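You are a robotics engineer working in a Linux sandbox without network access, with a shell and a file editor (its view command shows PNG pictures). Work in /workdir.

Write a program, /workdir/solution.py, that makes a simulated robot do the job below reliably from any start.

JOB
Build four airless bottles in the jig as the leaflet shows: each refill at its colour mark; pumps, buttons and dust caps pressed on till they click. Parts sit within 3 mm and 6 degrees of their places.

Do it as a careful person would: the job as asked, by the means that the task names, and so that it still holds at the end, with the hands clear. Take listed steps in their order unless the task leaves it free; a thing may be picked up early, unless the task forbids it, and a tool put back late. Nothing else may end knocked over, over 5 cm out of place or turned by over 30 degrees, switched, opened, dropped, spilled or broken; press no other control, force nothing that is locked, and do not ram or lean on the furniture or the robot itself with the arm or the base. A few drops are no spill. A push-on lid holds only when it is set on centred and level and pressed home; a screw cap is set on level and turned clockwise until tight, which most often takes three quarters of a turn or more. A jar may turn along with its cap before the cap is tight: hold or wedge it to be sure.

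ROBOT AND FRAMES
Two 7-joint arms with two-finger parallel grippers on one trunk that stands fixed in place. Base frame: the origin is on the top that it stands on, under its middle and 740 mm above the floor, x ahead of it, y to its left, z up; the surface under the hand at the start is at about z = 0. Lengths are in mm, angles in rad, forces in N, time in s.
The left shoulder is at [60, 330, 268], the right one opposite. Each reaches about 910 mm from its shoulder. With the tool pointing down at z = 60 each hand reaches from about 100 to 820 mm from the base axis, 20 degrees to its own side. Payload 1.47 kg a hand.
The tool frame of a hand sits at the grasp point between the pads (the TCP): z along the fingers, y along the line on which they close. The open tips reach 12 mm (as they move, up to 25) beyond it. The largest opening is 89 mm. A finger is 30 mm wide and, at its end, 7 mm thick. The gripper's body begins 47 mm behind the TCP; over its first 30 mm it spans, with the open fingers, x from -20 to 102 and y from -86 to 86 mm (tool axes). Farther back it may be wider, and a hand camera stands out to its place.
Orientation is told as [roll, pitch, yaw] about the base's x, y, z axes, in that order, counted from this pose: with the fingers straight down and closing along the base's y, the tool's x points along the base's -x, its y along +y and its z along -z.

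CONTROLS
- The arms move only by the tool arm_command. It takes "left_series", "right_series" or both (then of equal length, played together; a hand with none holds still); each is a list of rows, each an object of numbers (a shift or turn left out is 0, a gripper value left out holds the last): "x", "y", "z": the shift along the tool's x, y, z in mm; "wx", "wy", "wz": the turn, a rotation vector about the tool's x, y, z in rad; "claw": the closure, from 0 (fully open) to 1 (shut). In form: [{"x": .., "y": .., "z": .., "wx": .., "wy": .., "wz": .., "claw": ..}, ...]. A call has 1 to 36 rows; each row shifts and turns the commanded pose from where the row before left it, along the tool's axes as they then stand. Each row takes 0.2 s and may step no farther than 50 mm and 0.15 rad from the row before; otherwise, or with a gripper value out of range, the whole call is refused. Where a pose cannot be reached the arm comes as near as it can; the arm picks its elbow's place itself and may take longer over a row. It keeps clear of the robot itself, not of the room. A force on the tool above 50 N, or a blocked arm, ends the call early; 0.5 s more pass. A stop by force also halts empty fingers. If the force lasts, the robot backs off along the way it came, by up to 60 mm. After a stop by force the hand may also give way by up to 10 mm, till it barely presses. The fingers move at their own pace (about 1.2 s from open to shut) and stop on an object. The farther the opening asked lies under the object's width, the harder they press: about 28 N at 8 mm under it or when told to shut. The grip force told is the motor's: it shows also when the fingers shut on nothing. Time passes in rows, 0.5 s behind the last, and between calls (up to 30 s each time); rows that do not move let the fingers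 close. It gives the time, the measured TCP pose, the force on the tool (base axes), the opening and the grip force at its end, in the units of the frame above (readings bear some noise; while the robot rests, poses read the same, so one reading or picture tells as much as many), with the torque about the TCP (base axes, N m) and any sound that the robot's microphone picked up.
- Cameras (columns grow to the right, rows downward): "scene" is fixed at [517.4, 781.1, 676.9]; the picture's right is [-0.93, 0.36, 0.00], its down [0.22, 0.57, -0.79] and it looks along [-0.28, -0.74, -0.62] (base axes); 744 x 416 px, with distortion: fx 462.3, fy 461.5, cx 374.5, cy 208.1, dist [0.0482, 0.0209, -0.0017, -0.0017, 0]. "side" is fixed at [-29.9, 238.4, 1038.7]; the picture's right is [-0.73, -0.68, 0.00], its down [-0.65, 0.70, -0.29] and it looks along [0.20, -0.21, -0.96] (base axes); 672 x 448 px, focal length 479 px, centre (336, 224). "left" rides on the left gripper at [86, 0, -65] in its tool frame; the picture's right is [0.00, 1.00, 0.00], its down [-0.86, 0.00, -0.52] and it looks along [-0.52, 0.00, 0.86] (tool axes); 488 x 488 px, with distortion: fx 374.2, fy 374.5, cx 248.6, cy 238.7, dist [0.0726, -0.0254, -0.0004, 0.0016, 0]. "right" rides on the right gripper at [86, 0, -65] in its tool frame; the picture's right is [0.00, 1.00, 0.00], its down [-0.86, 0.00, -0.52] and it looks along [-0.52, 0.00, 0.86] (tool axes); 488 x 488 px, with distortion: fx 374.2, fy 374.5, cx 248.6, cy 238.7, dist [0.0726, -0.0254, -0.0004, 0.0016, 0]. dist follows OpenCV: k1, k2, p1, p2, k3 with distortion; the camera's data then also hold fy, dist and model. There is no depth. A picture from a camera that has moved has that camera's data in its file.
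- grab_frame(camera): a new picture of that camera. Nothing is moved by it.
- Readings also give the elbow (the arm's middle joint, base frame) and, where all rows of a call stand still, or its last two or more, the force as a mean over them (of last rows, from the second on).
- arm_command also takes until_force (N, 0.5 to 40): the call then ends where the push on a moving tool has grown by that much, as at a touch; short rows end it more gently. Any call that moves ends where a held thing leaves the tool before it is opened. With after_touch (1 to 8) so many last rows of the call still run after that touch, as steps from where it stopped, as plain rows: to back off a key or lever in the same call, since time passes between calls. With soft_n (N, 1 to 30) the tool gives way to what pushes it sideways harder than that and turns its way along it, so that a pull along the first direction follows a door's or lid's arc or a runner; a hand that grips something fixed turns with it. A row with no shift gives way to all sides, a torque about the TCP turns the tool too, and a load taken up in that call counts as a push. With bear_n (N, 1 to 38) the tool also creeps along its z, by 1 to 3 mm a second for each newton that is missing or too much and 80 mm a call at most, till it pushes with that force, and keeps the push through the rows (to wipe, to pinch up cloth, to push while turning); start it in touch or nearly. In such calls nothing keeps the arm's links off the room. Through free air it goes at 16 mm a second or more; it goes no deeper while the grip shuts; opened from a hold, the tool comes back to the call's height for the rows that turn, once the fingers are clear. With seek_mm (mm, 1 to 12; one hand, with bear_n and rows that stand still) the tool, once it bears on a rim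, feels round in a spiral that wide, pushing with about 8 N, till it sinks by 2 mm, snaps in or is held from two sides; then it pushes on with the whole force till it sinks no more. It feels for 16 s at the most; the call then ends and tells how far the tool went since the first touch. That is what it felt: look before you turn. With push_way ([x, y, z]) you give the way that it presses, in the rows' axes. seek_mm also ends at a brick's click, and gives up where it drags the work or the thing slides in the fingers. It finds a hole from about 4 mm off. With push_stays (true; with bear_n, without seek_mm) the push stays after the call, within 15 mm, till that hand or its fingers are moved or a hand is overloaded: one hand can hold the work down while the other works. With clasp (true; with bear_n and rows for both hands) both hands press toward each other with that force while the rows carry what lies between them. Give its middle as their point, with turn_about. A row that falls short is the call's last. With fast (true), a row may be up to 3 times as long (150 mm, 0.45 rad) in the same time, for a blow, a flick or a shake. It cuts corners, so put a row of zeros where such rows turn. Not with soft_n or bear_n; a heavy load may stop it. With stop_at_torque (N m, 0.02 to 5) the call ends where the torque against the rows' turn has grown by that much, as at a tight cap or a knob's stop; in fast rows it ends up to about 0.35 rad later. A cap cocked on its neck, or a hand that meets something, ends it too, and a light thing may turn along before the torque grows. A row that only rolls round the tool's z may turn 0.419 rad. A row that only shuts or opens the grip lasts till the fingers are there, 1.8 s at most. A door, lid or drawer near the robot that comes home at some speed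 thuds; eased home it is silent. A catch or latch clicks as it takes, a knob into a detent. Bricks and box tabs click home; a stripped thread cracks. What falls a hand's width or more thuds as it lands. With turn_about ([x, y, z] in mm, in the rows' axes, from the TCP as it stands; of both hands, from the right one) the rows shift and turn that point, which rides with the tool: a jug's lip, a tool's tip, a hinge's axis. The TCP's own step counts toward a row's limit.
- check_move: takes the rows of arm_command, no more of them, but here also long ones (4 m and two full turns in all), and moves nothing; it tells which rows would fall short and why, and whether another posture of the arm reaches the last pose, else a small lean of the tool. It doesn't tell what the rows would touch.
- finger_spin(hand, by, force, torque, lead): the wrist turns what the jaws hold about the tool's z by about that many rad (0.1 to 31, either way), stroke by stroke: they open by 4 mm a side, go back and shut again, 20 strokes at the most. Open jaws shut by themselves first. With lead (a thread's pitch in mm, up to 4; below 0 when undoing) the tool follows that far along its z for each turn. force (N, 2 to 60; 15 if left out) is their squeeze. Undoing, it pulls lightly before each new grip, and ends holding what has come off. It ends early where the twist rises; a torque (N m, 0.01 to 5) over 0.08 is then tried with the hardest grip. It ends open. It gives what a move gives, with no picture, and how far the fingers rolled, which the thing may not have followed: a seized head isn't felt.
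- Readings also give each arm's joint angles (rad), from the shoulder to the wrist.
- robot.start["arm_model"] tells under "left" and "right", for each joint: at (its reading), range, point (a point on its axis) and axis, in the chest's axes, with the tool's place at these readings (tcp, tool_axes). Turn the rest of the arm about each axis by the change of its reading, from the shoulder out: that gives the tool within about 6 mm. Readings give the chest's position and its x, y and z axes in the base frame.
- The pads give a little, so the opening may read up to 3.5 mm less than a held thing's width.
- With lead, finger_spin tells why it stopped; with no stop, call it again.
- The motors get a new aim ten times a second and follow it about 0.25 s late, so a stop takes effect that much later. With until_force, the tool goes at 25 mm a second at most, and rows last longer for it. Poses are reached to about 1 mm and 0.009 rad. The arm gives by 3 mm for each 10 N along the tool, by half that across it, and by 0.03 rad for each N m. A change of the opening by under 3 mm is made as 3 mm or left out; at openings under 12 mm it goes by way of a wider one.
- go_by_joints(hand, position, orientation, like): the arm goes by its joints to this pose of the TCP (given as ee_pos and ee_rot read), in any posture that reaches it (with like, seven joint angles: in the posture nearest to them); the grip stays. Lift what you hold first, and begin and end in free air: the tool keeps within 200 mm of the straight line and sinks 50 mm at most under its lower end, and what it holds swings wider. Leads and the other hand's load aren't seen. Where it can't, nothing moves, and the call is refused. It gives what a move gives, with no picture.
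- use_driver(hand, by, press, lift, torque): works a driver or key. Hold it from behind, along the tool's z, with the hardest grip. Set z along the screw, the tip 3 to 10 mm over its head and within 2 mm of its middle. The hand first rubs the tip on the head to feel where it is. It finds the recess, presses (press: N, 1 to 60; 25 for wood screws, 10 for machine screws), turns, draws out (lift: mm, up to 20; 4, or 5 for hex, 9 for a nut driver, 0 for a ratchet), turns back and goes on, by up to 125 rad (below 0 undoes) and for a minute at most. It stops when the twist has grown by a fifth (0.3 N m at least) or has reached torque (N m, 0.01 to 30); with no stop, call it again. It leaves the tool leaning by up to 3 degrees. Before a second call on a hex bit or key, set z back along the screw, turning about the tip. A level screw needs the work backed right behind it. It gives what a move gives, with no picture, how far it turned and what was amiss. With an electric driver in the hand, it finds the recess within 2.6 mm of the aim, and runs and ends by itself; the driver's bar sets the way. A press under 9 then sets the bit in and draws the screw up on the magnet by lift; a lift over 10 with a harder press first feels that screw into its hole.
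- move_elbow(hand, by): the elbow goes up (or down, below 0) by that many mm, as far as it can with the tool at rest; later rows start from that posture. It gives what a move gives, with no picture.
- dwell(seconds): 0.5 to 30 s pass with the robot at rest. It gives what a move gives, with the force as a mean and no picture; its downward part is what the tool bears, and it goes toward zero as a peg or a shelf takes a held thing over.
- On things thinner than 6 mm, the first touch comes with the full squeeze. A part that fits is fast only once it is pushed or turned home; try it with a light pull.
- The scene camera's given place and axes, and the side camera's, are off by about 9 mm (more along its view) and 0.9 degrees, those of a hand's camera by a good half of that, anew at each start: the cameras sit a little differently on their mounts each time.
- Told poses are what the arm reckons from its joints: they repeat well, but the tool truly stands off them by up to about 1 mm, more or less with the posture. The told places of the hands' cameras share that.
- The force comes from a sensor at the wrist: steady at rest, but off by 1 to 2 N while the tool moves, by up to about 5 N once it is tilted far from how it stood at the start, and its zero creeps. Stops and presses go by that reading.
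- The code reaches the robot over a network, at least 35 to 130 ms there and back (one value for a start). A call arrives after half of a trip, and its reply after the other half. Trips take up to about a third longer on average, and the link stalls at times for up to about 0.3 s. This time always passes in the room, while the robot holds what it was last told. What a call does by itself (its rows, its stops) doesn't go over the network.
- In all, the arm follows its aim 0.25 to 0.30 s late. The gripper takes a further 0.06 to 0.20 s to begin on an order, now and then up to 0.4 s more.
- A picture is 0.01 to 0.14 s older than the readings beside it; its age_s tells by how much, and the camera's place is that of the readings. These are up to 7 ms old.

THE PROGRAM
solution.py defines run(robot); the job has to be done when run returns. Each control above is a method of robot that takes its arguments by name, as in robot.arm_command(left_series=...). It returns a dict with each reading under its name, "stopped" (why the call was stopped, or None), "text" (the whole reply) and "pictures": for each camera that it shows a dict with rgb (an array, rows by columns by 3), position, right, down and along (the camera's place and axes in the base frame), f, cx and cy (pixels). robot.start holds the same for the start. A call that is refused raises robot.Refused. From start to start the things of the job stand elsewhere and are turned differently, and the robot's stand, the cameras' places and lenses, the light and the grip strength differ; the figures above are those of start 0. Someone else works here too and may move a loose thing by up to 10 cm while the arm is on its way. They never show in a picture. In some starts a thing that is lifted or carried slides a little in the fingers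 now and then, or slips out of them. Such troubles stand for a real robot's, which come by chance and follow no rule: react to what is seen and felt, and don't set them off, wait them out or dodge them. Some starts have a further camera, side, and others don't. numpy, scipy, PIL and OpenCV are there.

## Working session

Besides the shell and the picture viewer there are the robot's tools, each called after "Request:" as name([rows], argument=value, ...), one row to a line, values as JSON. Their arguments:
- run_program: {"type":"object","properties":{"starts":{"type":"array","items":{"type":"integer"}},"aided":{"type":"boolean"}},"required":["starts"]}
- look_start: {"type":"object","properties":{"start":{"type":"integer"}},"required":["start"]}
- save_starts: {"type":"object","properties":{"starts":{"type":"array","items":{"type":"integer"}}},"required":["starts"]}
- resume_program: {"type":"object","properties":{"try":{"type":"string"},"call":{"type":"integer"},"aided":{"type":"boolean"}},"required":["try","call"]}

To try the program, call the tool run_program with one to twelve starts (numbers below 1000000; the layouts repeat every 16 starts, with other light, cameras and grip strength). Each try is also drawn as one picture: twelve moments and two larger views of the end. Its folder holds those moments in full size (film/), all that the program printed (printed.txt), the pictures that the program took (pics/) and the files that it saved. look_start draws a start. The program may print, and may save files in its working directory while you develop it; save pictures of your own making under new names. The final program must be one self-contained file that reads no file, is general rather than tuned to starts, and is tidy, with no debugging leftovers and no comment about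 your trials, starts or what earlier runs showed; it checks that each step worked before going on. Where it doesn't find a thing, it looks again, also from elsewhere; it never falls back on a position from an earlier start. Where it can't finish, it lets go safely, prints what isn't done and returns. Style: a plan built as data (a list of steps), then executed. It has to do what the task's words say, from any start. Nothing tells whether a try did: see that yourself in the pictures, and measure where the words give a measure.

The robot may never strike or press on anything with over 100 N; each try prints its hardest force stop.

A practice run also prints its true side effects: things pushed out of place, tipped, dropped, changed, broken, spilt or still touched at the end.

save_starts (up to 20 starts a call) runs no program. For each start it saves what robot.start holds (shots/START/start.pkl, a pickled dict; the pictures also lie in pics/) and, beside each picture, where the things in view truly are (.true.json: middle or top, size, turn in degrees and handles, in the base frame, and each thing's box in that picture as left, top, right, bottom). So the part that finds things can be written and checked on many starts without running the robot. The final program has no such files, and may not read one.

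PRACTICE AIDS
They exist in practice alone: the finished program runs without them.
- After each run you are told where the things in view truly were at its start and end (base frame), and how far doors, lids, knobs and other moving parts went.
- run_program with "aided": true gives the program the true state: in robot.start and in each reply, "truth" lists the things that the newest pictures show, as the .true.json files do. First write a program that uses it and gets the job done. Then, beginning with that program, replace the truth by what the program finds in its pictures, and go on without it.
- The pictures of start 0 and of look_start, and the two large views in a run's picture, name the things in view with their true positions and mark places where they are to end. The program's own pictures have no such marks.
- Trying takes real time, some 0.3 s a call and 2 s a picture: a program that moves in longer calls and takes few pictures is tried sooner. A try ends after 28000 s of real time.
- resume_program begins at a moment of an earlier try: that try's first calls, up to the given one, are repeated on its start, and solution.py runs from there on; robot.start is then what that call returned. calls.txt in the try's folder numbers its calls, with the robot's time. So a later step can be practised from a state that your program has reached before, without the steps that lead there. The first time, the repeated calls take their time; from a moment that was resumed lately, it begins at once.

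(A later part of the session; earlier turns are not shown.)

View /workdir/work/m.png

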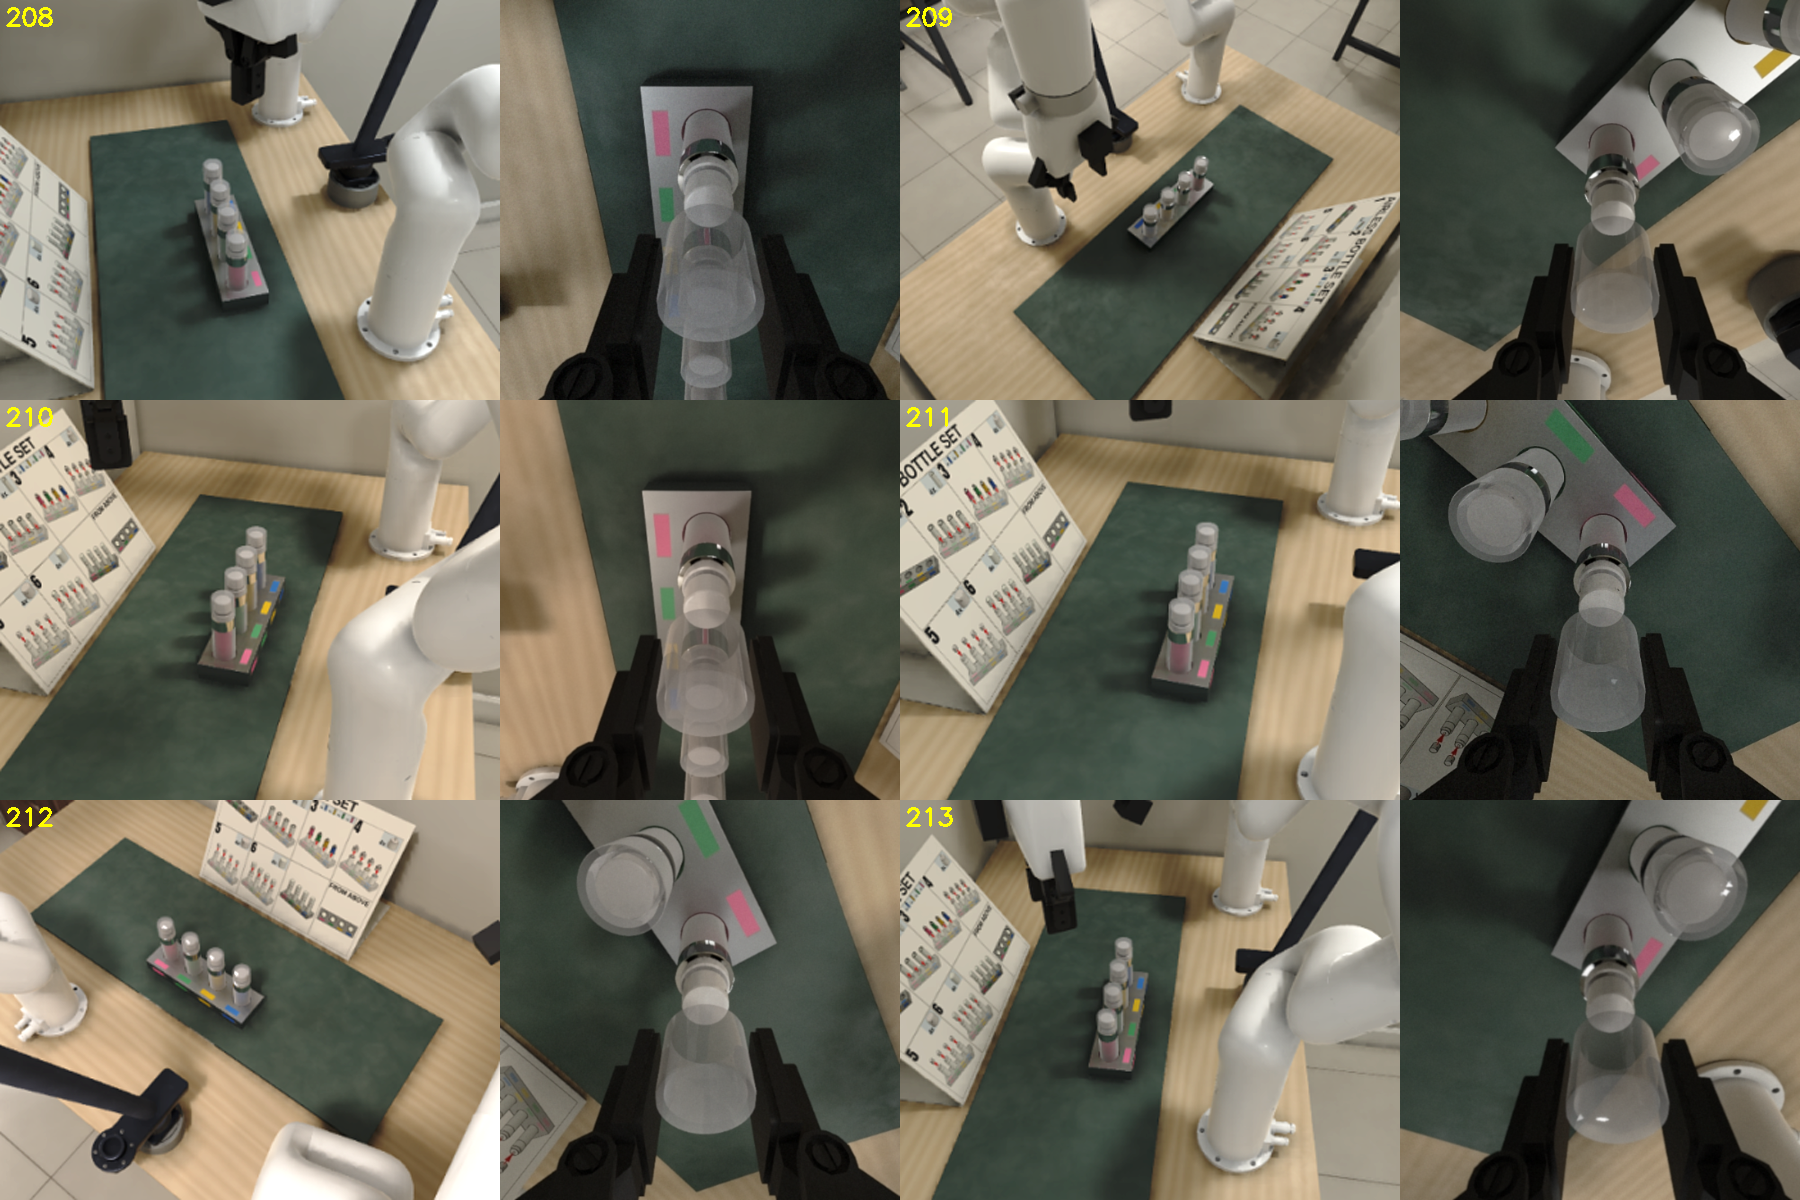

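Request:
run_program(starts=[214,215,216,217,218,219])

```text
start 214: the program ran to its end; ended at 987 s after 720 calls; force stops 0; side effects: none; picture: runs/035_start214/film.png
truly, at the start (base frame, mm): outer shell middle [221.0, 242.0, 47.0], turned -43.0 degrees; serum refill middle [463.0, 234.0, 50.0], turned 64.0 degrees; outer shell middle [396.0, -43.0, 47.0], turned 171.0 degrees; serum refill middle [237.0, 193.0, 50.0], turned 93.0 degrees; outer shell middle [442.0, 35.0, 47.0], turned 26.0 degrees; serum refill middle [571.0, 165.0, 13.0], turned -92.0 degrees; outer shell middle [360.0, 58.0, 47.0], turned -156.0 degrees; serum refill middle [312.0, 182.0, 50.0], turned -68.0 degrees; airless pump middle [203.0, -273.0, 28.0], turned 140.0 degrees; push button middle [202.0, -162.0, 19.0], turned -39.0 degrees; dust cap middle [170.0, -425.0, 17.0], turned -77.0 degrees; airless pump middle [377.0, -109.0, 28.0], turned -106.0 degrees; push button middle [299.0, -401.0, 19.0], turned -76.0 degrees; dust cap middle [421.0, -495.0, 27.0], turned 148.0 degrees; airless pump middle [457.0, -78.0, 28.0], turned -131.0 degrees; push button middle [481.0, -489.0, 19.0], turned -22.0 degrees
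truly, at the end (base frame, mm): outer shell middle [290.0, 14.0, 53.0], turned -43.0 degrees; serum refill middle [290.0, 13.0, 60.0], turned 46.0 degrees; outer shell middle [290.0, -173.0, 53.0], turned -175.0 degrees; serum refill middle [290.0, -47.0, 60.0], turned 65.0 degrees; outer shell middle [290.0, -48.0, 53.0], turned 13.0 degrees; serum refill middle [291.0, -111.0, 60.0], turned 129.0 degrees; outer shell middle [290.0, -111.0, 53.0], turned -154.0 degrees; serum refill middle [289.0, -173.0, 60.0], turned -99.0 degrees; airless pump middle [290.0, -48.0, 108.0], turned -86.0 degrees; push button middle [290.0, -173.0, 128.0], turned -91.0 degrees; dust cap middle [290.0, -48.0, 125.0], turned 42.0 degrees; airless pump middle [290.0, -173.0, 108.0], turned -122.0 degrees; push button middle [290.0, -111.0, 128.0], turned -90.0 degrees; dust cap middle [290.0, 14.0, 125.0], turned -138.0 degrees; airless pump middle [290.0, -111.0, 108.0], turned -144.0 degrees; push button middle [290.0, 14.0, 128.0], turned -90.0 degrees

start 215: the program ran to its end; ended at 928 s after 690 calls; force stops 0; side effects: none; picture: runs/035_start215/film.png
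truly, at the start (base frame, mm): outer shell middle [166.0, 124.0, 37.0], turned 12.0 degrees; serum refill middle [395.0, 326.0, 50.0], turned 83.0 degrees; outer shell middle [302.0, 180.0, 47.0], turned -80.0 degrees; serum refill middle [204.0, 282.0, 50.0], turned 123.0 degrees; outer shell middle [458.0, -3.0, 47.0], turned -66.0 degrees; serum refill middle [447.0, 316.0, 50.0], turned 12.0 degrees; outer shell middle [413.0, 237.0, 47.0], turned -81.0 degrees; serum refill middle [340.0, 287.0, 50.0], turned -49.0 degrees; airless pump middle [175.0, 23.0, 24.0], turned 71.0 degrees; push button middle [220.0, -311.0, 19.0], turned 69.0 degrees; dust cap middle [211.0, -370.0, 27.0], turned -86.0 degrees; airless pump middle [469.0, 85.0, 28.0], turned 104.0 degrees; push button middle [358.0, -395.0, 19.0], turned -104.0 degrees; dust cap middle [488.0, -365.0, 27.0], turned 70.0 degrees; airless pump middle [433.0, -73.0, 28.0], turned 36.0 degrees; push button middle [428.0, -261.0, 19.0], turned -157.0 degrees
truly, at the end (base frame, mm): outer shell middle [291.0, -11.0, 53.0], turned -3.0 degrees; serum refill middle [290.0, 113.0, 60.0], turned 63.0 degrees; outer shell middle [290.0, 51.0, 53.0], turned -81.0 degrees; serum refill middle [290.0, 51.0, 60.0], turned 127.0 degrees; outer shell middle [290.0, -73.0, 53.0], turned -95.0 degrees; serum refill middle [291.0, -11.0, 60.0], turned -75.0 degrees; outer shell middle [290.0, 113.0, 53.0], turned -113.0 degrees; serum refill middle [290.0, -73.0, 60.0], turned -94.0 degrees; airless pump middle [290.0, 113.0, 108.0], turned 38.0 degrees; push button middle [291.0, -11.0, 128.0], turned -89.0 degrees; dust cap middle [290.0, 51.0, 125.0], turned 108.0 degrees; airless pump middle [291.0, -11.0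, 108.0], turned 73.0 degrees; push button middle [290.0, 51.0, 128.0], turned -90.0 degrees; dust cap middle [290.0, 113.0, 125.0], turned 129.0 degrees; airless pump middle [290.0, -73.0, 108.0], turned 66.0 degrees; push button middle [290.0, -73.0, 128.0], turned -90.0 degrees

start 216: the program ran to its end; ended at 1392 s after 880 calls; force stops 0; side effects: none; picture: runs/035_start216/film.png
truly, at the start (base frame, mm): outer shell middle [219.0, 421.0, 47.0], turned -16.0 degrees; serum refill middle [318.0, 348.0, 50.0], turned 36.0 degrees; outer shell middle [310.0, 219.0, 47.0], turned -72.0 degrees; serum refill middle [164.0, 376.0, 50.0], turned -50.0 degrees; outer shell middle [378.0, 182.0, 47.0], turned -137.0 degrees; serum refill middle [424.0, 339.0, 50.0], turned 100.0 degrees; outer shell middle [222.0, 285.0, 47.0], turned -132.0 degrees; serum refill middle [274.0, 345.0, 50.0], turned -90.0 degrees; airless pump middle [121.0, 156.0, 23.0], turned 15.0 degrees; push button middle [149.0, 92.0, 19.0], turned -99.0 degrees; dust cap middle [105.0, -49.0, 16.0], turned -90.0 degrees; airless pump middle [353.0, -18.0, 28.0], turned 5.0 degrees; push button middle [294.0, -252.0, 19.0], turned -104.0 degrees; dust cap middle [320.0, -162.0, 27.0], turned -3.0 degrees; airless pump middle [414.0, -13.0, 28.0], turned 140.0 degrees; push button middle [277.0, -325.0, 19.0], turned 162.0 degrees
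truly, at the end (base frame, mm): outer shell middle [240.0, 163.0, 53.0], turned -31.0 degrees; serum refill middle [318.0, 348.0, 50.0], turned 36.0 degrees; outer shell middle [240.0, 38.0, 53.0], turned -103.0 degrees; serum refill middle [164.0, 376.0, 50.0], turned -50.0 degrees; outer shell middle [240.0, -24.0, 53.0], turned -46.0 degrees; serum refill middle [240.0, 39.0, 60.0], turned 22.0 degrees; outer shell middle [241.0, 101.0, 53.0], turned 138.0 degrees; serum refill middle [239.0, -23.0, 60.0], turned -104.0 degrees; airless pump middle [121.0, 156.0, 23.0], turned 15.0 degrees; push button middle [149.0, 92.0, 19.0], turned -99.0 degrees; dust cap middle [105.0, -49.0, 16.0], turned -90.0 degrees; airless pump middle [353.0, -18.0, 28.0], turned 5.0 degrees; push button middle [294.0, -252.0, 19.0], turned -104.0 degrees; dust cap middle [320.0, -162.0, 27.0], turned -3.0 degrees; airless pump middle [414.0, -13.0, 28.0], turned 140.0 degrees; push button middle [277.0, -325.0, 19.0], turned 162.0 degrees
fit the refill of bottle 3: the fingers met something on their way to the refill
fit the refill of bottle 3: the fingers met something on their way to the refill
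fit the refill of bottle 3: the right arm was stopped (right hand): the arm was blocked (forearm on something outside); the commanded pose is now the measured one
fit the refill of bottle 3: the fingers met something on their way to the refill
fit the refill of bottle 3: the fingers met something on their way to the refill
fit the refill of bottle 3: the fingers met something on their way to the refill
Not done: fit the refill of bottle 3; fit the refill of bottle 4; fit the pump of bottle 1; fit the pump of bottle 2; fit the pump of bottle 3; fit the pump of bottle 4; fit the button of bottle 1; fit the button of bottle 2; fit the button of bottle 3; fit the button of bottle 4; fit the dust cap of bottle 1; fit the dust cap of bottle 2; fit the dust cap of bottle 3; fit the dust cap of bottle 4

start 217: the program ran to its end; ended at 1193 s after 865 calls; force stops 0; side effects: none; picture: runs/035_start217/film.png
truly, at the start (base frame, mm): outer shell middle [132.0, 232.0, 16.0], turned -169.0 degrees; serum refill middle [421.0, 439.0, 50.0], turned 89.0 degrees; outer shell middle [387.0, 301.0, 47.0], turned -144.0 degrees; serum refill middle [256.0, 443.0, 50.0], turned 107.0 degrees; outer shell middle [373.0, 150.0, 47.0], turned 28.0 degrees; serum refill middle [452.0, 365.0, 50.0], turned -112.0 degrees; outer shell middle [382.0, 89.0, 47.0], turned 130.0 degrees; serum refill middle [327.0, 431.0, 50.0], turned -93.0 degrees; airless pump middle [166.0, 107.0, 18.0], turned 120.0 degrees; push button middle [261.0, -262.0, 19.0], turned -77.0 degrees; dust cap middle [169.0, 50.0, 21.0], turned -107.0 degrees; airless pump middle [476.0, 159.0, 28.0], turned 18.0 degrees; push button middle [279.0, -178.0, 19.0], turned -126.0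 degrees; dust cap middle [357.0, -231.0, 27.0], turned 8.0 degrees; airless pump middle [335.0, -94.0, 28.0], turned -67.0 degrees; push button middle [408.0, -228.0, 19.0], turned 26.0 degrees
truly, at the end (base frame, mm): outer shell middle [290.0, 213.0, 53.0], turned -155.0 degrees; serum refill middle [290.0, 213.0, 60.0], turned 44.0 degrees; outer shell middle [290.0, 151.0, 53.0], turned -175.0 degrees; serum refill middle [290.0, 150.0, 60.0], turned 35.0 degrees; outer shell middle [290.0, 89.0, 53.0], turned -19.0 degrees; serum refill middle [290.0, 88.0, 60.0], turned -154.0 degrees; outer shell middle [290.0, 27.0, 53.0], turned 144.0 degrees; serum refill middle [290.0, 26.0, 60.0], turned -172.0 degrees; airless pump middle [290.0, 89.0, 108.0], turned -150.0 degrees; push button middle [290.0, 151.0, 128.0], turned -90.0 degrees; dust cap middle [290.0, 213.0, 125.0], turned 165.0 degrees; airless pump middle [290.0, 213.0, 108.0], turned 17.0 degrees; push button middle [290.0, 27.0, 128.0], turned -90.0 degrees; dust cap middle [290.0, 27.0, 125.0], turned -10.0 degrees; airless pump middle [290.0, 27.0, 108.0], turned -71.0 degrees; push button middle [290.0, 89.0, 128.0], turned -91.0 degrees
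fit the shell of bottle 2: the left arm was stopped in row 5 (left hand): the held thing left the tool; the commanded pose is now the measured one

start 218: the program ran to its end; ended at 1198 s after 894 calls; force stops 0; side effects: none; picture: runs/035_start218/film.png
truly, at the start (base frame, mm): outer shell middle [206.0, -45.0, 47.0], turned 180.0 degrees; serum refill middle [430.0, 312.0, 50.0], turned 48.0 degrees; outer shell middle [290.0, 227.0, 47.0], turned -29.0 degrees; serum refill middle [275.0, 333.0, 50.0], turned 54.0 degrees; outer shell middle [293.0, 176.0, 47.0], turned 180.0 degrees; serum refill middle [479.0, 316.0, 50.0], turned -40.0 degrees; outer shell middle [374.0, 35.0, 47.0], turned -31.0 degrees; serum refill middle [356.0, 318.0, 50.0], turned -120.0 degrees; airless pump middle [173.0, -119.0, 23.0], turned 0.0 degrees; push button middle [176.0, -366.0, 13.0], turned 101.0 degrees; dust cap middle [205.0, -228.0, 27.0], turned -21.0 degrees; airless pump middle [484.0, -31.0, 28.0], turned -174.0 degrees; push button middle [294.0, -240.0, 19.0], turned -168.0 degrees; dust cap middle [452.0, -323.0, 27.0], turned 146.0 degrees; airless pump middle [463.0, -86.0, 28.0], turned -90.0 degrees; push button middle [299.0, -380.0, 19.0], turned -25.0 degrees
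truly, at the end (base frame, mm): outer shell middle [289.0, -73.0, 53.0], turned 150.0 degrees; serum refill middle [289.0, 113.0, 60.0], turned -8.0 degrees; outer shell middle [289.0, 113.0, 53.0], turned -42.0 degrees; serum refill middle [290.0, 52.0, 60.0], turned -8.0 degrees; outer shell middle [289.0, 51.0, 53.0], turned -164.0 degrees; serum refill middle [290.0, -11.0, 60.0], turned -69.0 degrees; outer shell middle [290.0, -11.0, 53.0], turned -60.0 degrees; serum refill middle [289.0, -72.0, 60.0], turned -83.0 degrees; airless pump middle [289.0, 113.0, 108.0], turned 62.0 degrees; push button middle [289.0, 113.0, 128.0], turned -87.0 degrees; dust cap middle [289.0, -73.0, 125.0], turned 124.0 degrees; airless pump middle [289.0, 51.0, 108.0], turned 173.0 degrees; push button middle [289.0, -73.0, 128.0], turned -90.0 degrees; dust cap middle [289.0, 51.0, 125.0], turned -169.0 degrees; airless pump middle [290.0, -11.0, 108.0], turned -74.0 degrees; push button middle [289.0, 51.0, 128.0], turned -91.0 degrees
fit the refill of bottle 1: the left arm was stopped in row 5 (left hand): the held thing left the tool; the commanded pose is now the measured one
fit the refill of bottle 3: the left arm was stopped in row 4 (left hand): the held thing left the tool; the commanded pose is now the measured one

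start 219: the program ran to its end; ended at 1179 s after 844 calls; force stops 0; side effects: none; picture: runs/035_start219/film.png
truly, at the start (base frame, mm): outer shell middle [168.0, 197.0, 37.0], turned 120.0 degrees; serum refill middle [412.0, 277.0, 50.0], turned 116.0 degrees; outer shell middle [378.0, -19.0, 47.0], turned 130.0 degrees; serum refill middle [212.0, 271.0, 50.0], turned 28.0 degrees; outer shell middle [385.0, 126.0, 47.0], turned 170.0 degrees; serum refill middle [500.0, 339.0, 50.0], turned -95.0 degrees; outer shell middle [460.0, 112.0, 47.0], turned 14.0 degrees; serum refill middle [357.0, 306.0, 50.0], turned -94.0 degrees; airless pump middle [170.0, -26.0, 23.0], turned -129.0 degrees; push button middle [190.0, -125.0, 19.0], turned 84.0 degrees; dust cap middle [162.0, -284.0, 16.0], turned -90.0 degrees; airless pump middle [373.0, 48.0, 28.0], turned -14.0 degrees; push button middle [492.0, 65.0, 19.0], turned -42.0 degrees; dust cap middle [382.0, -401.0, 27.0], turned 27.0 degrees; airless pump middle [394.0, -130.0, 28.0], turned 167.0 degrees; push button middle [457.0, -233.0, 19.0], turned -120.0 degrees
truly, at the end (base frame, mm): outer shell middle [290.0, 113.0, 53.0], turned 31.0 degrees; serum refill middle [290.0, 114.0, 60.0], turned 146.0 degrees; outer shell middle [290.0, -73.0, 53.0], turned 86.0 degrees; serum refill middle [290.0, 52.0, 60.0], turned -29.0 degrees; outer shell middle [290.0, -11.0, 53.0], turned 171.0 degrees; serum refill middle [290.0, -11.0, 60.0], turned -172.0 degrees; outer shell middle [289.0, 51.0, 53.0], turned 0.0 degrees; serum refill middle [290.0, -73.0, 60.0], turned -126.0 degrees; airless pump middle [290.0, 113.0, 108.0], turned 91.0 degrees; push button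 middle [290.0, -73.0, 128.0], turned -88.0 degrees; dust cap middle [290.0, 113.0, 125.0], turned -39.0 degrees; airless pump middle [290.0, -11.0, 108.0], turned -14.0 degrees; push button middle [290.0, -11.0, 128.0], turned -90.0 degrees; dust cap middle [290.0, -11.0, 125.0], turned 87.0 degrees; airless pump middle [290.0, -73.0, 108.0], turned -163.0 degrees; push button middle [290.0, 113.0, 128.0], turned -89.0 degrees
fit the button of bottle 3: the button is not where it was seen
```

```bash
cd /workdir; cat runs/035_start216/printed.txt | cut -c1-200; ls runs/035_start216/film; ls runs/035_start216/pics | head -5; cat src/c_world.py
```

```text
fit the refill of bottle 3: the fingers met something on their way to the refill
fit the refill of bottle 3: the fingers met something on their way to the refill
fit the refill of bottle 3: the right arm was stopped (right hand): the arm was blocked (forearm on something outside); the commanded pose is now the measured one
fit the refill of bottle 3: the fingers met something on their way to the refill
fit the refill of bottle 3: the fingers met something on their way to the refill
fit the refill of bottle 3: the fingers met something on their way to the refill
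Not done: fit the refill of bottle 3; fit the refill of bottle 4; fit the pump of bottle 1; fit the pump of bottle 2; fit the pump of bottle 3; fit the pump of bottle 4; fit the button of bottle 1; fi
00_0s.png
01_38s.png
02_86s.png
03_152s.png
04_235s.png
05_324s.png
06_502s.png
07_693s.png
08_854s.png
09_1006s.png
10_1244s.png
11_1392s.png
000_left.json
000_left.png
000_right.json
000_right.png
000_scene.json


# ------------------------------------------------------------------------------ parts and workplace

@dataclass(frozen=True)
class Shape:
    """A round part. Heights count from its lower end as it stands in the bottle."""
    name: str
    bands: tuple        # radius, lower and upper height of each cylinder that it is made of, as they show
    seat: float         # how far its lower end lies above the jig's top in the finished bottle
    clear: bool = False
    rings: tuple = ()   # radius and height of further circles that show on it
    faint: tuple = ()   # the bands whose sides hardly show

    @property
    def radius(self):
        return self.bands[0][0]

    @property
    def height(self):
        return self.bands[-1][2]

    @property
    def plain(self):
        """Whether its outline is the same either way round."""
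        return len(self.bands) == 1


SHELL = Shape("shell", ((16.55, 1, 74),), -22, clear=True, rings=((13.8, 74),))
REFILL = Shape("refill", ((13.05, 2, 69), (8.05, 69.5, 79.2)), -18)
PUMP = Shape("pump", ((16.4, 0, 18), (13.4, 18, 25.4), (3.25, 25.8, 35.6)), 52, faint=(0, 2))
BUTTON = Shape("button", ((11.5, 0.2, 16.6),), 81)
CAP = Shape("dust cap", ((16.6, 0, 32.8),), 70, clear=True)
SHAPES = (SHELL, REFILL, PUMP, BUTTON, CAP)


@dataclass(eq=False)
class Part:
    shape: Shape
    foot: np.ndarray
    axis: np.ndarray
    colour: str = None
    score: float = 0.0

    def at(self, height):
        return self.foot + height * self.axis

    @property
    def upright(self):
        return self.axis[2] > 0.995

    @property
    def frame(self):
        """At its foot, with z along its axis and, unless it stands, y level."""
        side = EY if abs(self.axis[2]) > 0.995 else unit(np.cross(self.axis, UP))
        ahead = unit(np.cross(side, self.axis))
        return pose(np.column_stack([ahead, np.cross(self.axis, ahead), self.axis]), self.foot)

    @property
    def centre(self):
        return self.at(self.shape.height / 2)

    @property
    def width(self):
        """For a part in the tool frame: its size between the fingers."""
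        return self.shape.height if abs(self.axis[1]) > 0.7 else 2 * self.shape.radius

    def turned_over(self):
        """The part end for end, with its widest band where it is now."""
        _, low, high = self.shape.bands[0]
        return Part(self.shape, self.at(low + high), -self.axis, self.colour, self.score)

    def carried(self, motion):
        return Part(self.shape, place(motion, self.foot), motion[:3, :3] @ self.axis, self.colour, self.score)

    def gap(self, points):
        offset = points - self.foot
        along = offset @ self.axis
        aside = np.sqrt(np.maximum((offset ** 2).sum(-1) - along ** 2, 0))
        return np.min([corner_gap(aside - r, np.maximum(low - along, along - high)) for r, low, high in self.shape.bands], 0)

    def hides(self, points, eye):
        return hidden(self.shape, self.foot, self.axis, points, eye)

    def balls(self):
        radius, height = self.shape.radius, self.shape.height
        return np.array([[*self.at(h), radius] for h in np.linspace(radius / 2, height - radius / 2, 2 + int(height // 20))])


def dot(a, b):
    return (a * b).sum(-1, keepdims=True)


def hidden(shape, foot, axis, points, eye):
    """Which of the points lie behind such a part, seen from the eye."""
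    offset, way = points - foot, eye - points
    height, climb = dot(offset, axis), dot(way, axis) + 1e-9
    offset, way = offset - height * axis, way - climb * axis
    closest, out = -dot(offset, way) / (dot(way, way) + 1e-9), False
    for radius, low, high in shape.bands:
        ends = (low + 0.3 - height) / climb, (high - 0.3 - height) / climb
        first, last = np.maximum(np.minimum(*ends), 0), np.minimum(np.maximum(*ends), 1)
        passing = offset + np.minimum(np.maximum(closest, first), last) * way
        out = out | (last > first) & (dot(passing, passing) < (radius - 0.3) ** 2)
    return out[..., 0]


def corner_gap(*overhangs):
    """Distance from a box-like body, given how far a point lies beyond each of its faces."""
    return np.sqrt(sum(np.maximum(o, 0) ** 2 for o in overhangs)) + np.minimum(np.max(overhangs, 0), 0)


def box_gap(points, frame, low, high):
    local = place(inverse(frame), points)
    return corner_gap(*np.moveaxis(np.maximum(np.subtract(low, local), local - high), -1, 0))


MAT_SIZE, MAT_TOP = np.array([320.0, 880.0]), 10.0
ROOM_AHEAD, ROOM_RIGHT, ROOM_LEFT = 218.0, 205.0, 305.0     # free beyond the mat's edges
JIG_LOW, JIG_HIGH = np.array([-45.0, -126.0, -28.0]), np.array([31.0, 126.0, 0.0])
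JIG_TOP = 38.0
LEAFLET_SIZE, LEAFLET_LEAN = np.array([420.0, 305.0]), 0.52


@dataclass
class World:
    """What is known of the workplace. Till the mat is found, a small one keeps the arms well off the walls."""
    mat_low: tuple = (100, -265)
    mat_high: tuple = (420, 300)
    jig: np.ndarray = None          # frame on its top, amid the holes; y runs along the row
    leaflet: np.ndarray = None      # frame on the table, amid its lower edge; y runs along that edge
    colours: list = None            # of the marks, in the order of the holes
    loose: list = field(default_factory=list)
    fitted: list = field(default_factory=list)

    def inside_mat(self, points):
        """How far the points lie within the mat's outline; below 0 outside it."""
        return np.minimum(points[..., :2] - self.mat_low, self.mat_high - points[..., :2]).min(-1)

    def over_jig(self, points, margin=0.0):
        if self.jig is None:
            return np.zeros(np.shape(points)[:-1], bool)
        local = (points[..., :2] - self.jig[:2, 3]) @ self.jig[:2, :2]
        return ((local > JIG_LOW[:2] - margin) & (local < JIG_HIGH[:2] + margin)).all(-1)

    def floor(self, points):
        return np.maximum(MAT_TOP * (self.inside_mat(points) > 0), JIG_TOP * self.over_jig(points))

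    def wall_gap(self, points):
        x, y = points[..., 0], points[..., 1]
        return np.min([self.mat_high[0] + ROOM_AHEAD - x, y - self.mat_low[1] + ROOM_RIGHT, self.mat_high[1] + ROOM_LEFT - y], 0)

    def boxes(self):
        """The jig and the leaflet with its stand, each as a frame and two opposite corners."""
        out = [] if self.jig is None else [(self.jig, JIG_LOW, JIG_HIGH)]
        if self.leaflet is not None:
            half, sheet = LEAFLET_SIZE[0] / 2, self.leaflet @ pose(turn(LEAFLET_LEAN * EY))
            out += [(sheet, (-1, -half, 0), (5, half, LEAFLET_SIZE[1])), (self.leaflet, (0, -half, 0), (205, half, 4)),
                    (self.leaflet, (95, 30 - half, 0), (205, half - 30, 165))]
        return out

    def room_gap(self, points):
        """Distance to the table, the mat, the walls, the leaflet, the jig and the robot's trunk and feet."""
        x, y, z = np.moveaxis(points, -1, 0)
        gaps = [z, box_gap(points, np.eye(4), [*self.mat_low, -50], [*self.mat_high, MAT_TOP]), self.wall_gap(points),
                corner_gap(np.hypot(x, y) - 50, z - 130), np.hypot(x + 20 + 0.2 * z, y) - 45,
                box_gap(points, np.eye(4), (0, -28, 80), (78, 28, 125)),
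                corner_gap(np.hypot(x - FOOT[0], abs(y) + FOOT[1]) - 64, z - 12)]
        if self.leaflet is None:
            gaps.append(corner_gap(0.85 * (self.mat_high[0] - x) + 0.52 * z - 20, z - 300))
        return np.min(gaps + [box_gap(points, *box) for box in self.boxes()], 0)

    def gap(self, points, ignore=()):
        out = self.room_gap(points)
        for part in self.loose + self.fitted:
            near = ((points - part.centre) ** 2).sum(-1) < 150 ** 2
            if part not in ignore and near.any():
                out[near] = np.minimum(out[near], part.gap(points[near]))
        return out

    def room_for(self, frames, balls, ignore=()):
        """The room left over round these balls when they ride on each of the frames."""
        centres = balls[:, :3] @ np.swapaxes(frames[..., :3, :3], -1, -2) + frames[..., None, :3, 3]
        return (self.gap(centres, ignore) - ball_margin(balls[:, 3])).min(-1)


def ball_margin(radius):
    """The room that a ball of the robot needs round its middle."""
    return radius + np.clip(0.3 * radius, 1, 12)
```

View /workdir/runs/035_start216/film.png

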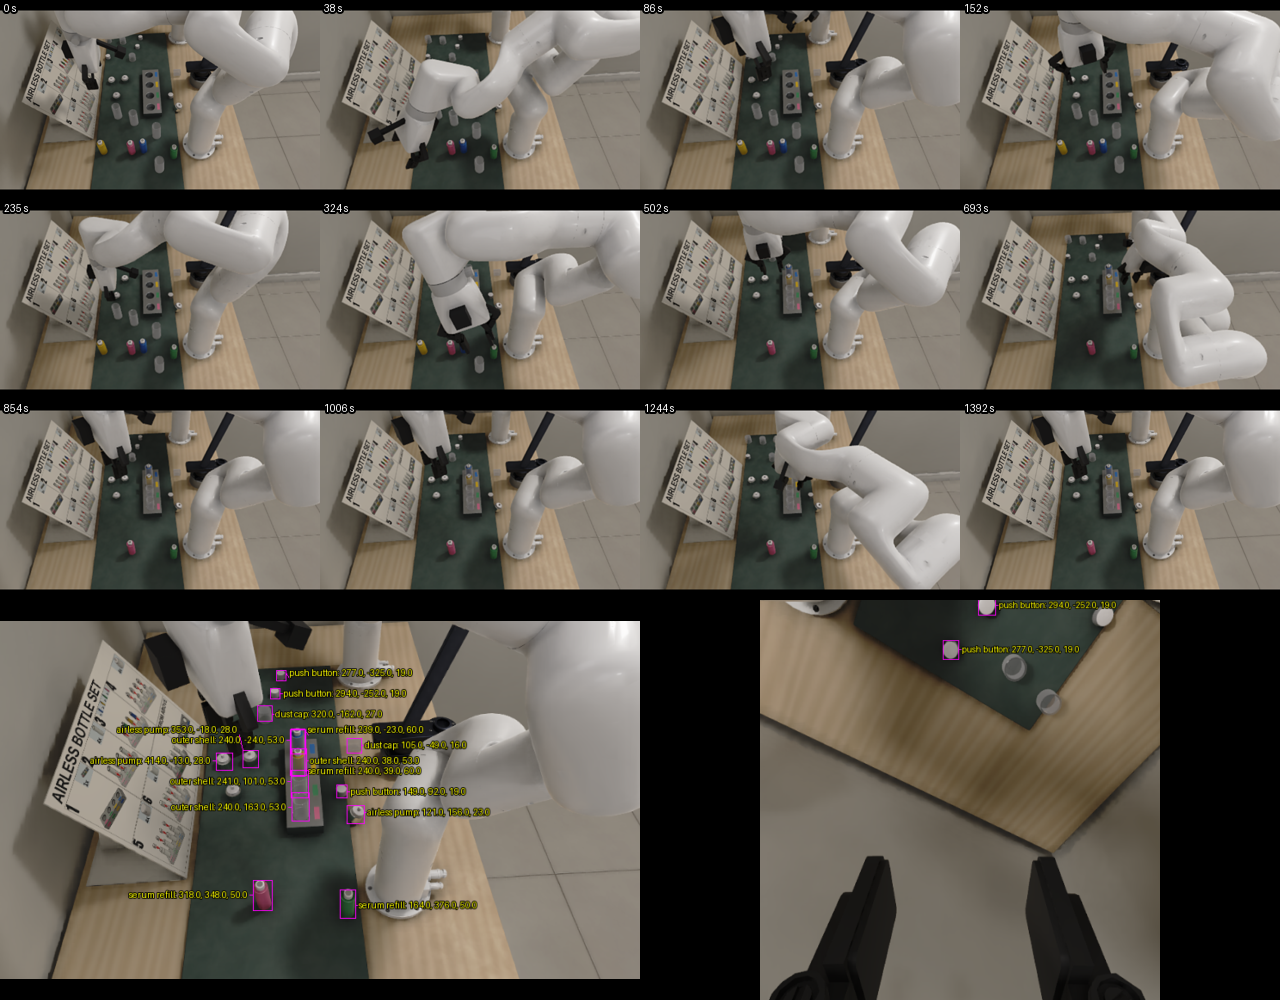

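```bash
cd /workdir && cat src/d_arm.py; cat work/z_dev.py
```

```text
# -------------------------------------------------------------------------------------- the arms

HOME = np.array([0.0, -0.3, 0.0, 1.9, 0.0, 1.4, 0.0])
JOINT_COST = np.array([1.0, 1.0, 0.7, 0.7, 0.5, 0.4, 0.15])
WIDEST = 89.0
YAWS = np.linspace(-np.pi, np.pi, 12, endpoint=False)
CRUISE = 95.0       # above the tallest loose part
OVERHEAD = (185.0, 600.0)       # the wrists keep out of the space behind this x and above this z
TRUNK_BALLS = np.array([(-0.2 * z, 0, z, 58 if z < 140 else 35) for z in range(0, 500, 30)]
                       + [(52, 0, 105, 40)] + [(FOOT[0], y, 3, 66) for y in (FOOT[1], -FOOT[1])], float)


@dataclass(frozen=True)
class Care:
    """How much room the arms allow themselves."""
    body_margin: float      # to the robot itself
    spares: tuple           # by how much the open fingers may be wider than a part
    by_corners: bool        # whether a part may be taken with the corners of the pads


AMPLE, NARROW, TIGHT = Care(22.0, (18, 9), False), Care(26.0, (9, 5.5), True), Care(17.0, (9, 5.5), True)


class Rig:
    """The robot with its latest readings."""

    def __init__(self, robot, world):
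        self.robot, self.world, self.state = robot, world, dict(robot.start)
        self.arms = {hand: Arm(self, hand) for hand in HANDS}
        self.clicks = 0
        self.care = AMPLE

    def call(self, control, **arguments):
        reply = getattr(self.robot, control)(**arguments)
        self.state.update(reply)
        self.clicks += any(sound in str(reply.get("heard")) for sound in ("snap", "click"))
        return reply


class Arm:
    def __init__(self, rig, hand):
        self.rig, self.world, self.hand = rig, rig.world, hand
        self.mount = CAMERA_MOUNT       # where the camera truly sits in the tool frame
        self.slack = np.zeros(7)        # how far the joints truly stand beyond their readings
        self.held = None                # the part in the fingers, in the tool frame
        self.aim = self.told            # the pose last commanded
        self.rest = None                # the posture in which it waits while the other arm works
        self.barred = []                # postures that the robot has refused
        self.random = np.random.default_rng(0)

    def reading(self, name):
        return np.array(self.rig.state[f"{self.hand}_{name}"], float)

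    @property
    def other(self):
        return self.rig.arms[HANDS[1 - HANDS.index(self.hand)]]

    @property
    def posture(self):
        return self.reading("joint angles") + self.slack

    @property
    def opening(self):
        return float(self.reading("grip_width"))

    @property
    def force(self):
        return self.reading("ft_force")

    @property
    def told(self):
        return pose(Rotation.from_euler("xyz", self.reading("ee_rot")).as_matrix() @ FINGERS_DOWN, self.reading("ee_pos"))

    @property
    def error(self):
        return tool_error(self.hand, self.reading("joint angles"), self.slack)

    @property
    def tool(self):
        return self.told @ self.error

    def load(self):
        """Balls round the gripper and what it holds, in the tool frame."""
        balls = gripper_balls(self.opening)
        return balls if self.held is None else np.vstack([balls, self.held.balls()])

    def balls(self, postures, load):
        frames = link_frames(self.hand, postures)
        links, tools = frames[:, BALL_LINK], tool_poses(self.hand, frames)
        centres = np.concatenate([np.einsum("nbij,bj->nbi", links[..., :3, :3], BALL_CENTRE) + links[..., :3, 3],
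                                  load[:, :3] @ tools[:, :3, :3].transpose(0, 2, 1) + tools[:, None, :3, 3]], 1)
        return centres, np.r_[BALL_RADIUS, load[:, 3]], np.r_[BALL_LINK, np.full(len(load), 7)]

    def balls_in_sight(self):
        """Balls round the parts of the robot that may show in this hand's pictures, apart from its fingers."""
        (own, own_radii, links), (theirs, their_radii, _) = (arm.balls(arm.posture, arm.load()) for arm in (self, self.other))
        return np.vstack([np.column_stack([own[0], own_radii])[links < 6],
                          np.column_stack([theirs[0], their_radii]), TRUNK_BALLS])

    def clearance(self, postures, load, floor=-np.inf):
        """For each posture, the room left to the things, the robot itself, the space over it and a floor at that height."""
        centres, radii, links = self.balls(postures, load)
        moving, outer, inner = links > 1, links > 4, links < 3
        wrist = (centres[:, links == 5][:, -1] + 2 * centres[:, links == 6][:, 0]) / 3
        gaps = [(self.world.gap(centres[:, moving]) - ball_margin(radii[moving])).min(1),
                (centres[:, outer, 2] - radii[outer]).min(1) - floor,
                corner_gap(wrist[:, 0] - OVERHEAD[0], OVERHEAD[1] - wrist[:, 2])]
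        theirs, their_radii, _ = self.other.balls(self.other.posture if self.other.rest is None else self.other.rest,
                                                  self.other.load())
        for a, a_radii, b, b_radii in ((centres[:, outer], radii[outer], centres[:, inner], radii[inner]),
                                       (centres[:, moving], radii[moving], theirs, their_radii)):
            squares = (a ** 2).sum(-1)[:, :, None] + (b ** 2).sum(-1)[:, None] - 2 * a @ b.transpose(0, 2, 1)
            gaps.append((np.sqrt(np.maximum(squares, 0)) - a_radii[:, None] - b_radii).min((1, 2)) - self.rig.care.body_margin)
        gaps += [100 * (abs(np.atleast_2d(postures) - barred) @ JOINT_COST - 0.3) for barred in self.barred]
        return np.min(gaps, 0)

    def best_postures(self, target, load, near=None):
        """Free postures at the target as (cost, posture), the most natural first; near is the posture to come from."""
        found = postures_for(self.hand, target)
        cost = 0.5 * (found[:, 2] ** 2 + found[:, 4] ** 2) + np.maximum(0.4 - found[:, 5], 0)
        cost += 0.25 * abs(found - (self.posture if near is None else near)) @ JOINT_COST
        cost += 4 * np.maximum(0.3 - np.minimum(found - JOINT_LOW, JOINT_HIGH - found), 0).sum(1)
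        for batch in np.split(np.argsort(cost), (24, 80, 200))[:3]:
            if len(batch):
                room = self.clearance(found[batch], np.empty((0, 4)))
                free = room > 0
                free[free] = self.clearance(found[batch[free]], load) > 0 if free.any() else False
                total = cost[batch] + np.maximum(25 - room, 0) / 25
                if free.any():
                    return [(total[i], found[batch[i]]) for i in np.argsort(total) if free[i]]
        return []

    def approach(self, target, ways, load, near=None):
        """The best straight and free move to the target from one of these shifts: (cost, shift, posture at its start) or None."""
        for way, (cost, posture) in itertools.product(ways, self.best_postures(target, load, near)[:13:6]):
            path = follow(self.hand, posture, moved(target, way))
            if path is not None and self.clearance(path, load).min() > 0:
                return cost, way, path[-1]
        return None

    def route(self, start, goal, load, effort):
        """Postures to pass on a free way from one posture to another, or None."""
        ends = self.clearance([start, goal], load, floor=CRUISE - 18)

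        def free(a, b, wanted):
            way = np.linspace(a, b, 3 + int(abs(b - a) @ JOINT_COST / 0.035))
            from_ends = [abs(way - end) @ JOINT_COST for end in (start, goal)]
            needed = np.min([np.full(len(way), wanted)] + [room - 1.5 + 40 * far for room, far in zip(ends, from_ends)], 0)
            return all((self.clearance(way[i::4], load, floor=CRUISE - 18) > needed[i::4]).all()
                       for i in (2, 0, 1, 3) if i < len(way))

        def shortened(path, wanted):
            last = max(i for i in range(1, len(path)) if i == 1 or free(path[0], path[i], wanted))
            return [path[last]] + (shortened(path[last:], wanted) if last < len(path) - 1 else [])

        def nearest(tree, posture):
            return min(tree, key=lambda path: abs(path[-1] - posture) @ JOINT_COST)

        for wanted, rounds in ((18, effort // 5), (6, effort)):
            if free(start, goal, wanted):
                return [goal]
            trees = [[start]], [[goal]]
            for i in range(rounds):
                middle = start + self.random.uniform() * (goal - start)
                aim = (middle + self.random.uniform() * (HOME - middle) * (JOINT_COST > 0.2)
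                       + min(0.15 + i / 80, 1) * self.random.normal(size=7))
                path = nearest(trees[i % 2], aim)
                via = path[-1] + (aim - path[-1]) * min(1, self.random.uniform(0.3, 1.5) / (abs(aim - path[-1]) @ JOINT_COST))
                if within_limits(via) and free(path[-1], via, wanted):
                    trees[i % 2].append(path + [via])
                    facing = nearest(trees[1 - i % 2], via)
                    if free(via, facing[-1], wanted):
                        whole = path + [via] + facing[::-1]
                        return shortened(whole[::-1] if i % 2 else whole, wanted)
        return None

    def go(self, goal, route=None):
        """Go by the joints to a posture; where the arm leaves the checked way, a new one is sought."""
        for _ in range(3):
            route = route or self.route(self.posture, goal, self.load(), 600)
            if route is None:
                break
            if self.other.rest is not None:
                self.other.park()
            if all(self.keep_to(corner) for corner in route):
                return
            route = None
        self.barred.append(goal)
        raise NoWay(f"the {self.hand} arm finds no free way")

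    def keep_to(self, corner):
        """Go straight by the joints to a posture, in legs that are shorter near a wall; tells whether the arm kept to them."""
        way = np.linspace(self.posture, corner, 12)
        centres, radii, links = self.balls(way, self.load())
        longest = 0.7 if (self.world.wall_gap(centres) - radii)[:, links > 2].min() > 60 else 0.35
        legs = np.linspace(way[0], corner, 2 + int((abs(corner - way[0]) * JOINT_COST ** 0.5).max() / longest))
        for start, end in zip(legs, legs[1:]):
            self.leg(start, end)
            planned, reached = self.balls([end, self.posture], self.load())[0]
            if np.linalg.norm(planned - reached, axis=1).max() > 45:
                return False
        return True

    def leg(self, start, end, halvings=4):
        """One move by the joints; what the robot refuses is asked for in halves."""
        like = end - self.slack
        target = tool_pose(self.hand, like)
        try:
            reply = self.rig.call("go_by_joints", hand=self.hand, position=target[:3, 3].tolist(), like=like.tolist(),
                                  orientation=Rotation.from_matrix(target[:3, :3] @ FINGERS_DOWN).as_euler("xyz").tolist())
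        except self.rig.robot.Refused as refusal:
            if not halvings:
                self.barred.append(end)
                raise NoWay(f"the {self.hand} arm's move was refused: {refusal}") from None
            self.leg(start, (start + end) / 2, halvings - 1)
            self.leg((start + end) / 2, end, halvings - 1)
        else:
            self.note_aim(target, reply)
            self.expect_no_stop(reply)

    def reach(self, targets, dearest=np.inf):
        """Go to the most natural of these tool poses."""
        load = self.load()
        targets = [target for target in targets if self.world.room_for(target, load) > 12
                   and (place(target, load[:, :3])[:, 2] - load[:, 3]).min() > CRUISE]
        options = sorted((option for target in targets for option in self.best_postures(target, load)[:2]), key=lambda o: o[0])
        for posture in [posture for cost, posture in options if cost < dearest][:4]:
            route = self.route(self.posture, posture, load, 250)
            if route is not None:
                return self.go(posture, route)
        raise NoWay(f"the {self.hand} arm can't reach its aim")

    def park(self):
        if self.rest is None:
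            self.reach([pose(tool_axes(yaw), place(MIRROR[self.hand], (310, -345, 470))) for yaw in YAWS])
            self.rest = self.posture
        elif abs(self.posture - self.rest).max() > 0.1:
            self.go(self.rest)

    def expect_no_stop(self, reply):
        if reply["stopped"]:
            raise Trouble(f"the {self.hand} arm was {reply['stopped']}")

    def stands_off(self, aim, by):
        """Whether the tool is farther from the aim than the force on it accounts for."""
        return np.linalg.norm(aim[:3, 3] - self.told[:3, 3]) > by + np.linalg.norm(self.force)

    def note_aim(self, aim, reply):
        self.aim = self.told if reply["stopped"] or self.stands_off(aim, 2.5) else aim

    def command(self, rows, aim, **options):
        try:
            reply = self.rig.call("arm_command", **{f"{self.hand}_series": rows}, **options)
        except self.rig.robot.Refused as refusal:
            raise Trouble(f"the {self.hand} arm's move was refused: {refusal}") from None
        self.note_aim(aim, reply)
        if "until_force" not in options or "force" not in str(reply["stopped"]):
            self.expect_no_stop(reply)
        if not reply["stopped"] and self.stands_off(aim, 5):
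            self.barred.append(self.posture)
            raise NoWay(f"the {self.hand} arm fell short of its aim")

    def line(self, target, step=30.0, **options):
        """Lead the commanded pose straight to the target."""
        start, end = self.aim, target @ inverse(self.error)
        shift, spin = end[:3, 3] - start[:3, 3], rotvec(start[:3, :3].T @ end[:3, :3])
        count = min(34, max(1, math.ceil(np.linalg.norm(shift) / step), math.ceil(np.linalg.norm(spin) / 0.12)))
        steps = [np.r_[between(start, end, i / count)[:3, :3].T @ shift, spin] / count for i in range(count)]
        self.command([dict(zip(("x", "y", "z", "wx", "wy", "wz"), row.tolist())) for row in steps], end, **options)

    def feel_to(self, target, force=4.0):
        """Move straight toward the target till something is touched; tells how far short of it the tool stays."""
        way = unit(target[:3, 3] - self.tool[:3, 3])
        self.line(target, 2.0, until_force=force)
        return float((target[:3, 3] - self.tool[:3, 3]) @ way)

    def set_opening(self, opening):
        self.command([{"claw": float(np.clip(1 - opening / WIDEST, 0, 1))}], self.aim)

    def view(self):
        return View(self.rig.call("grab_frame", camera=self.hand)["pictures"][self.hand], self)


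# ---- development logging (not part of the final program)
import pickle, time, traceback, sys
_GO = []
_LOG, _OUT, _N, _RIG = [], open('out.txt', 'w'), [0], []
np.set_printoptions(suppress=True, precision=2, linewidth=200)
def P(*x): print(f"[{_N[0]:4d} {_RIG[0].state['t'] if _RIG else 0:6.1f}]", *x, file=_OUT, flush=True)
def _pk(p): return None if p is None else (SHAPES.index(p.shape), p.foot.copy(), p.axis.copy(), p.colour, p.score)
def _d(x):
    if isinstance(x, Part): return f"{x.shape.name}{x.centre.round(1)}{'' if x.axis[2] > .9999 else x.axis.round(3)}{x.colour or ''}({x.score:.2f}{np.round(x.evidence, 1) if hasattr(x, 'evidence') else ''})"
    if isinstance(x, Arm): return x.hand
    if isinstance(x, Move): return f"Move({x.arm.hand} {_d(x.part)} -> {_d(x.goal)} pitch {np.degrees(angle(x.at_pick[:3, 2], -UP)):.0f} open {x.opening} toolz {(x.part.frame @ x.at_pick)[:3, 2]})"
    if isinstance(x, Shape): return x.name
    if isinstance(x, (list, tuple)): return '[' + ' '.join(_d(y) for y in x if not isinstance(y, View)) + ']'
    if isinstance(x, np.ndarray) and x.size < 8: return str(x.round(2))
    if isinstance(x, (bool, int, str, np.bool_)) or x is None: return str(x)
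    if isinstance(x, Trouble): return str(x)
    if isinstance(x, float): return f'{x:.2f}'
    return ''
_call = Rig.call
def _logged(self, control, **a):
    if not _RIG: _RIG.append(self)
    try: r = _call(self, control, **a); _N[0] += 1
    except self.robot.Refused as e:
        P('REFUSED', control, e, {h: x.posture for h, x in self.arms.items()}, a.get('hand'), np.array(a.get('like', 0)), np.array(a.get('position', 0))); raise
    h = a.get('hand') or a.get('camera') or ('left' if 'left_series' in a else 'right')
    if control == 'grab_frame' and h in self.arms:
        W = self.world; stack = [f.name for f in traceback.extract_stack() if not f.name.startswith(('_', '<'))]
        _LOG.append(dict(n=_N[0], hand=h, stack=stack[-6:], state={k: v for k, v in self.state.items() if k not in ('pictures', 'text')},
            cam={k: v for k, v in r['pictures'][h].items() if k != 'rgb'}, held=_pk(self.arms[h].held), loose=[_pk(p) for p in W.loose], fitted=[_pk(p) for p in W.fitted]))
    elif control == 'go_by_joints' and not r['stopped']: _GO.append((_N[0], h, a['like'], r[h + '_joint angles']))
    else:
        if control == 'go_by_joints': P('GO STOPPED', np.array(a['like']), np.array(r[h + '_joint angles']), r[h + '_elbow'])
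        arm = self.arms[h]; rows = a.get(h + '_series', [])
        P('      .', h[0], len(rows), {k: v for k, v in a.items() if k in ('until_force', 'bear_n', 'seek_mm')} or '', arm.tool[:3, 3].round(1), 'F', arm.reading('ft_force').round(1), 'w', arm.opening, r.get('heard', ''), (r['stopped'] or '')[:110],
          ' '.join(l for l in r['text'].split('\n') if not l.startswith(('left_', 'right', 't:', 'chest', 'left j', 'stopped', 'taken', 'heard')))[:200])
    return r
Rig.call = _logged
_DEPTH = [0]
def _trace(name):
    f = globals()[name]
    def _g(*a, **k):
        t = time.process_time(); P(' ' * _DEPTH[0] + '>', name, *[_d(x) for x in a]); _DEPTH[0] += 1
        try: r = f(*a, **k)
        except Exception as e:
            _DEPTH[0] -= 1; P(' ' * _DEPTH[0] + '!', name, type(e).__name__, e, '' if isinstance(e, Trouble) else traceback.format_exc()); raise
        _DEPTH[0] -= 1
        extra = ''
        if name == 'measure_hold': extra = _d(a[0].held)
        if name == 'confirm': extra = _d(a[1])
        if name == 'review': extra = _d([p for p in a[0].world.loose if np.linalg.norm(p.centre - a[1]) < 45])
        if name in ('take_stock',): extra = '\n' + '\n'.join('        ' + _d(p) for p in sorted(a[0].world.loose, key=lambda p: SHAPES.index(p.shape)))
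        P(' ' * _DEPTH[0] + '<', name, _d(r), extra, f'{time.process_time() - t:.1f}s'); return r
    globals()[name] = _g
for _name in 'measure_workplace take_stock review find_parts choose_move pick confirm measure_hold aim insert push set_down press_home fit_part fit_part_after_mishap check_seat search_jig search_leaflet find_by_outline check_bottles find_on_seat feel_way_in put_aside look_round nozzle_in with_nozzle_to_mark'.split():
    if _name in globals(): _trace(_name)
_run = run
def run(robot):
    try: _run(robot)
    except Exception: P(traceback.format_exc()); print(traceback.format_exc()[-300:])
    R = _RIG[0]; W = R.world
    pickle.dump((_LOG, (W.mat_low, W.mat_high, W.jig, W.leaflet, W.colours), {h: (a.mount, a.slack) for h, a in R.arms.items()}), open('log.pkl', 'wb'))
    pickle.dump(_GO, open('go.pkl', 'wb'))
```

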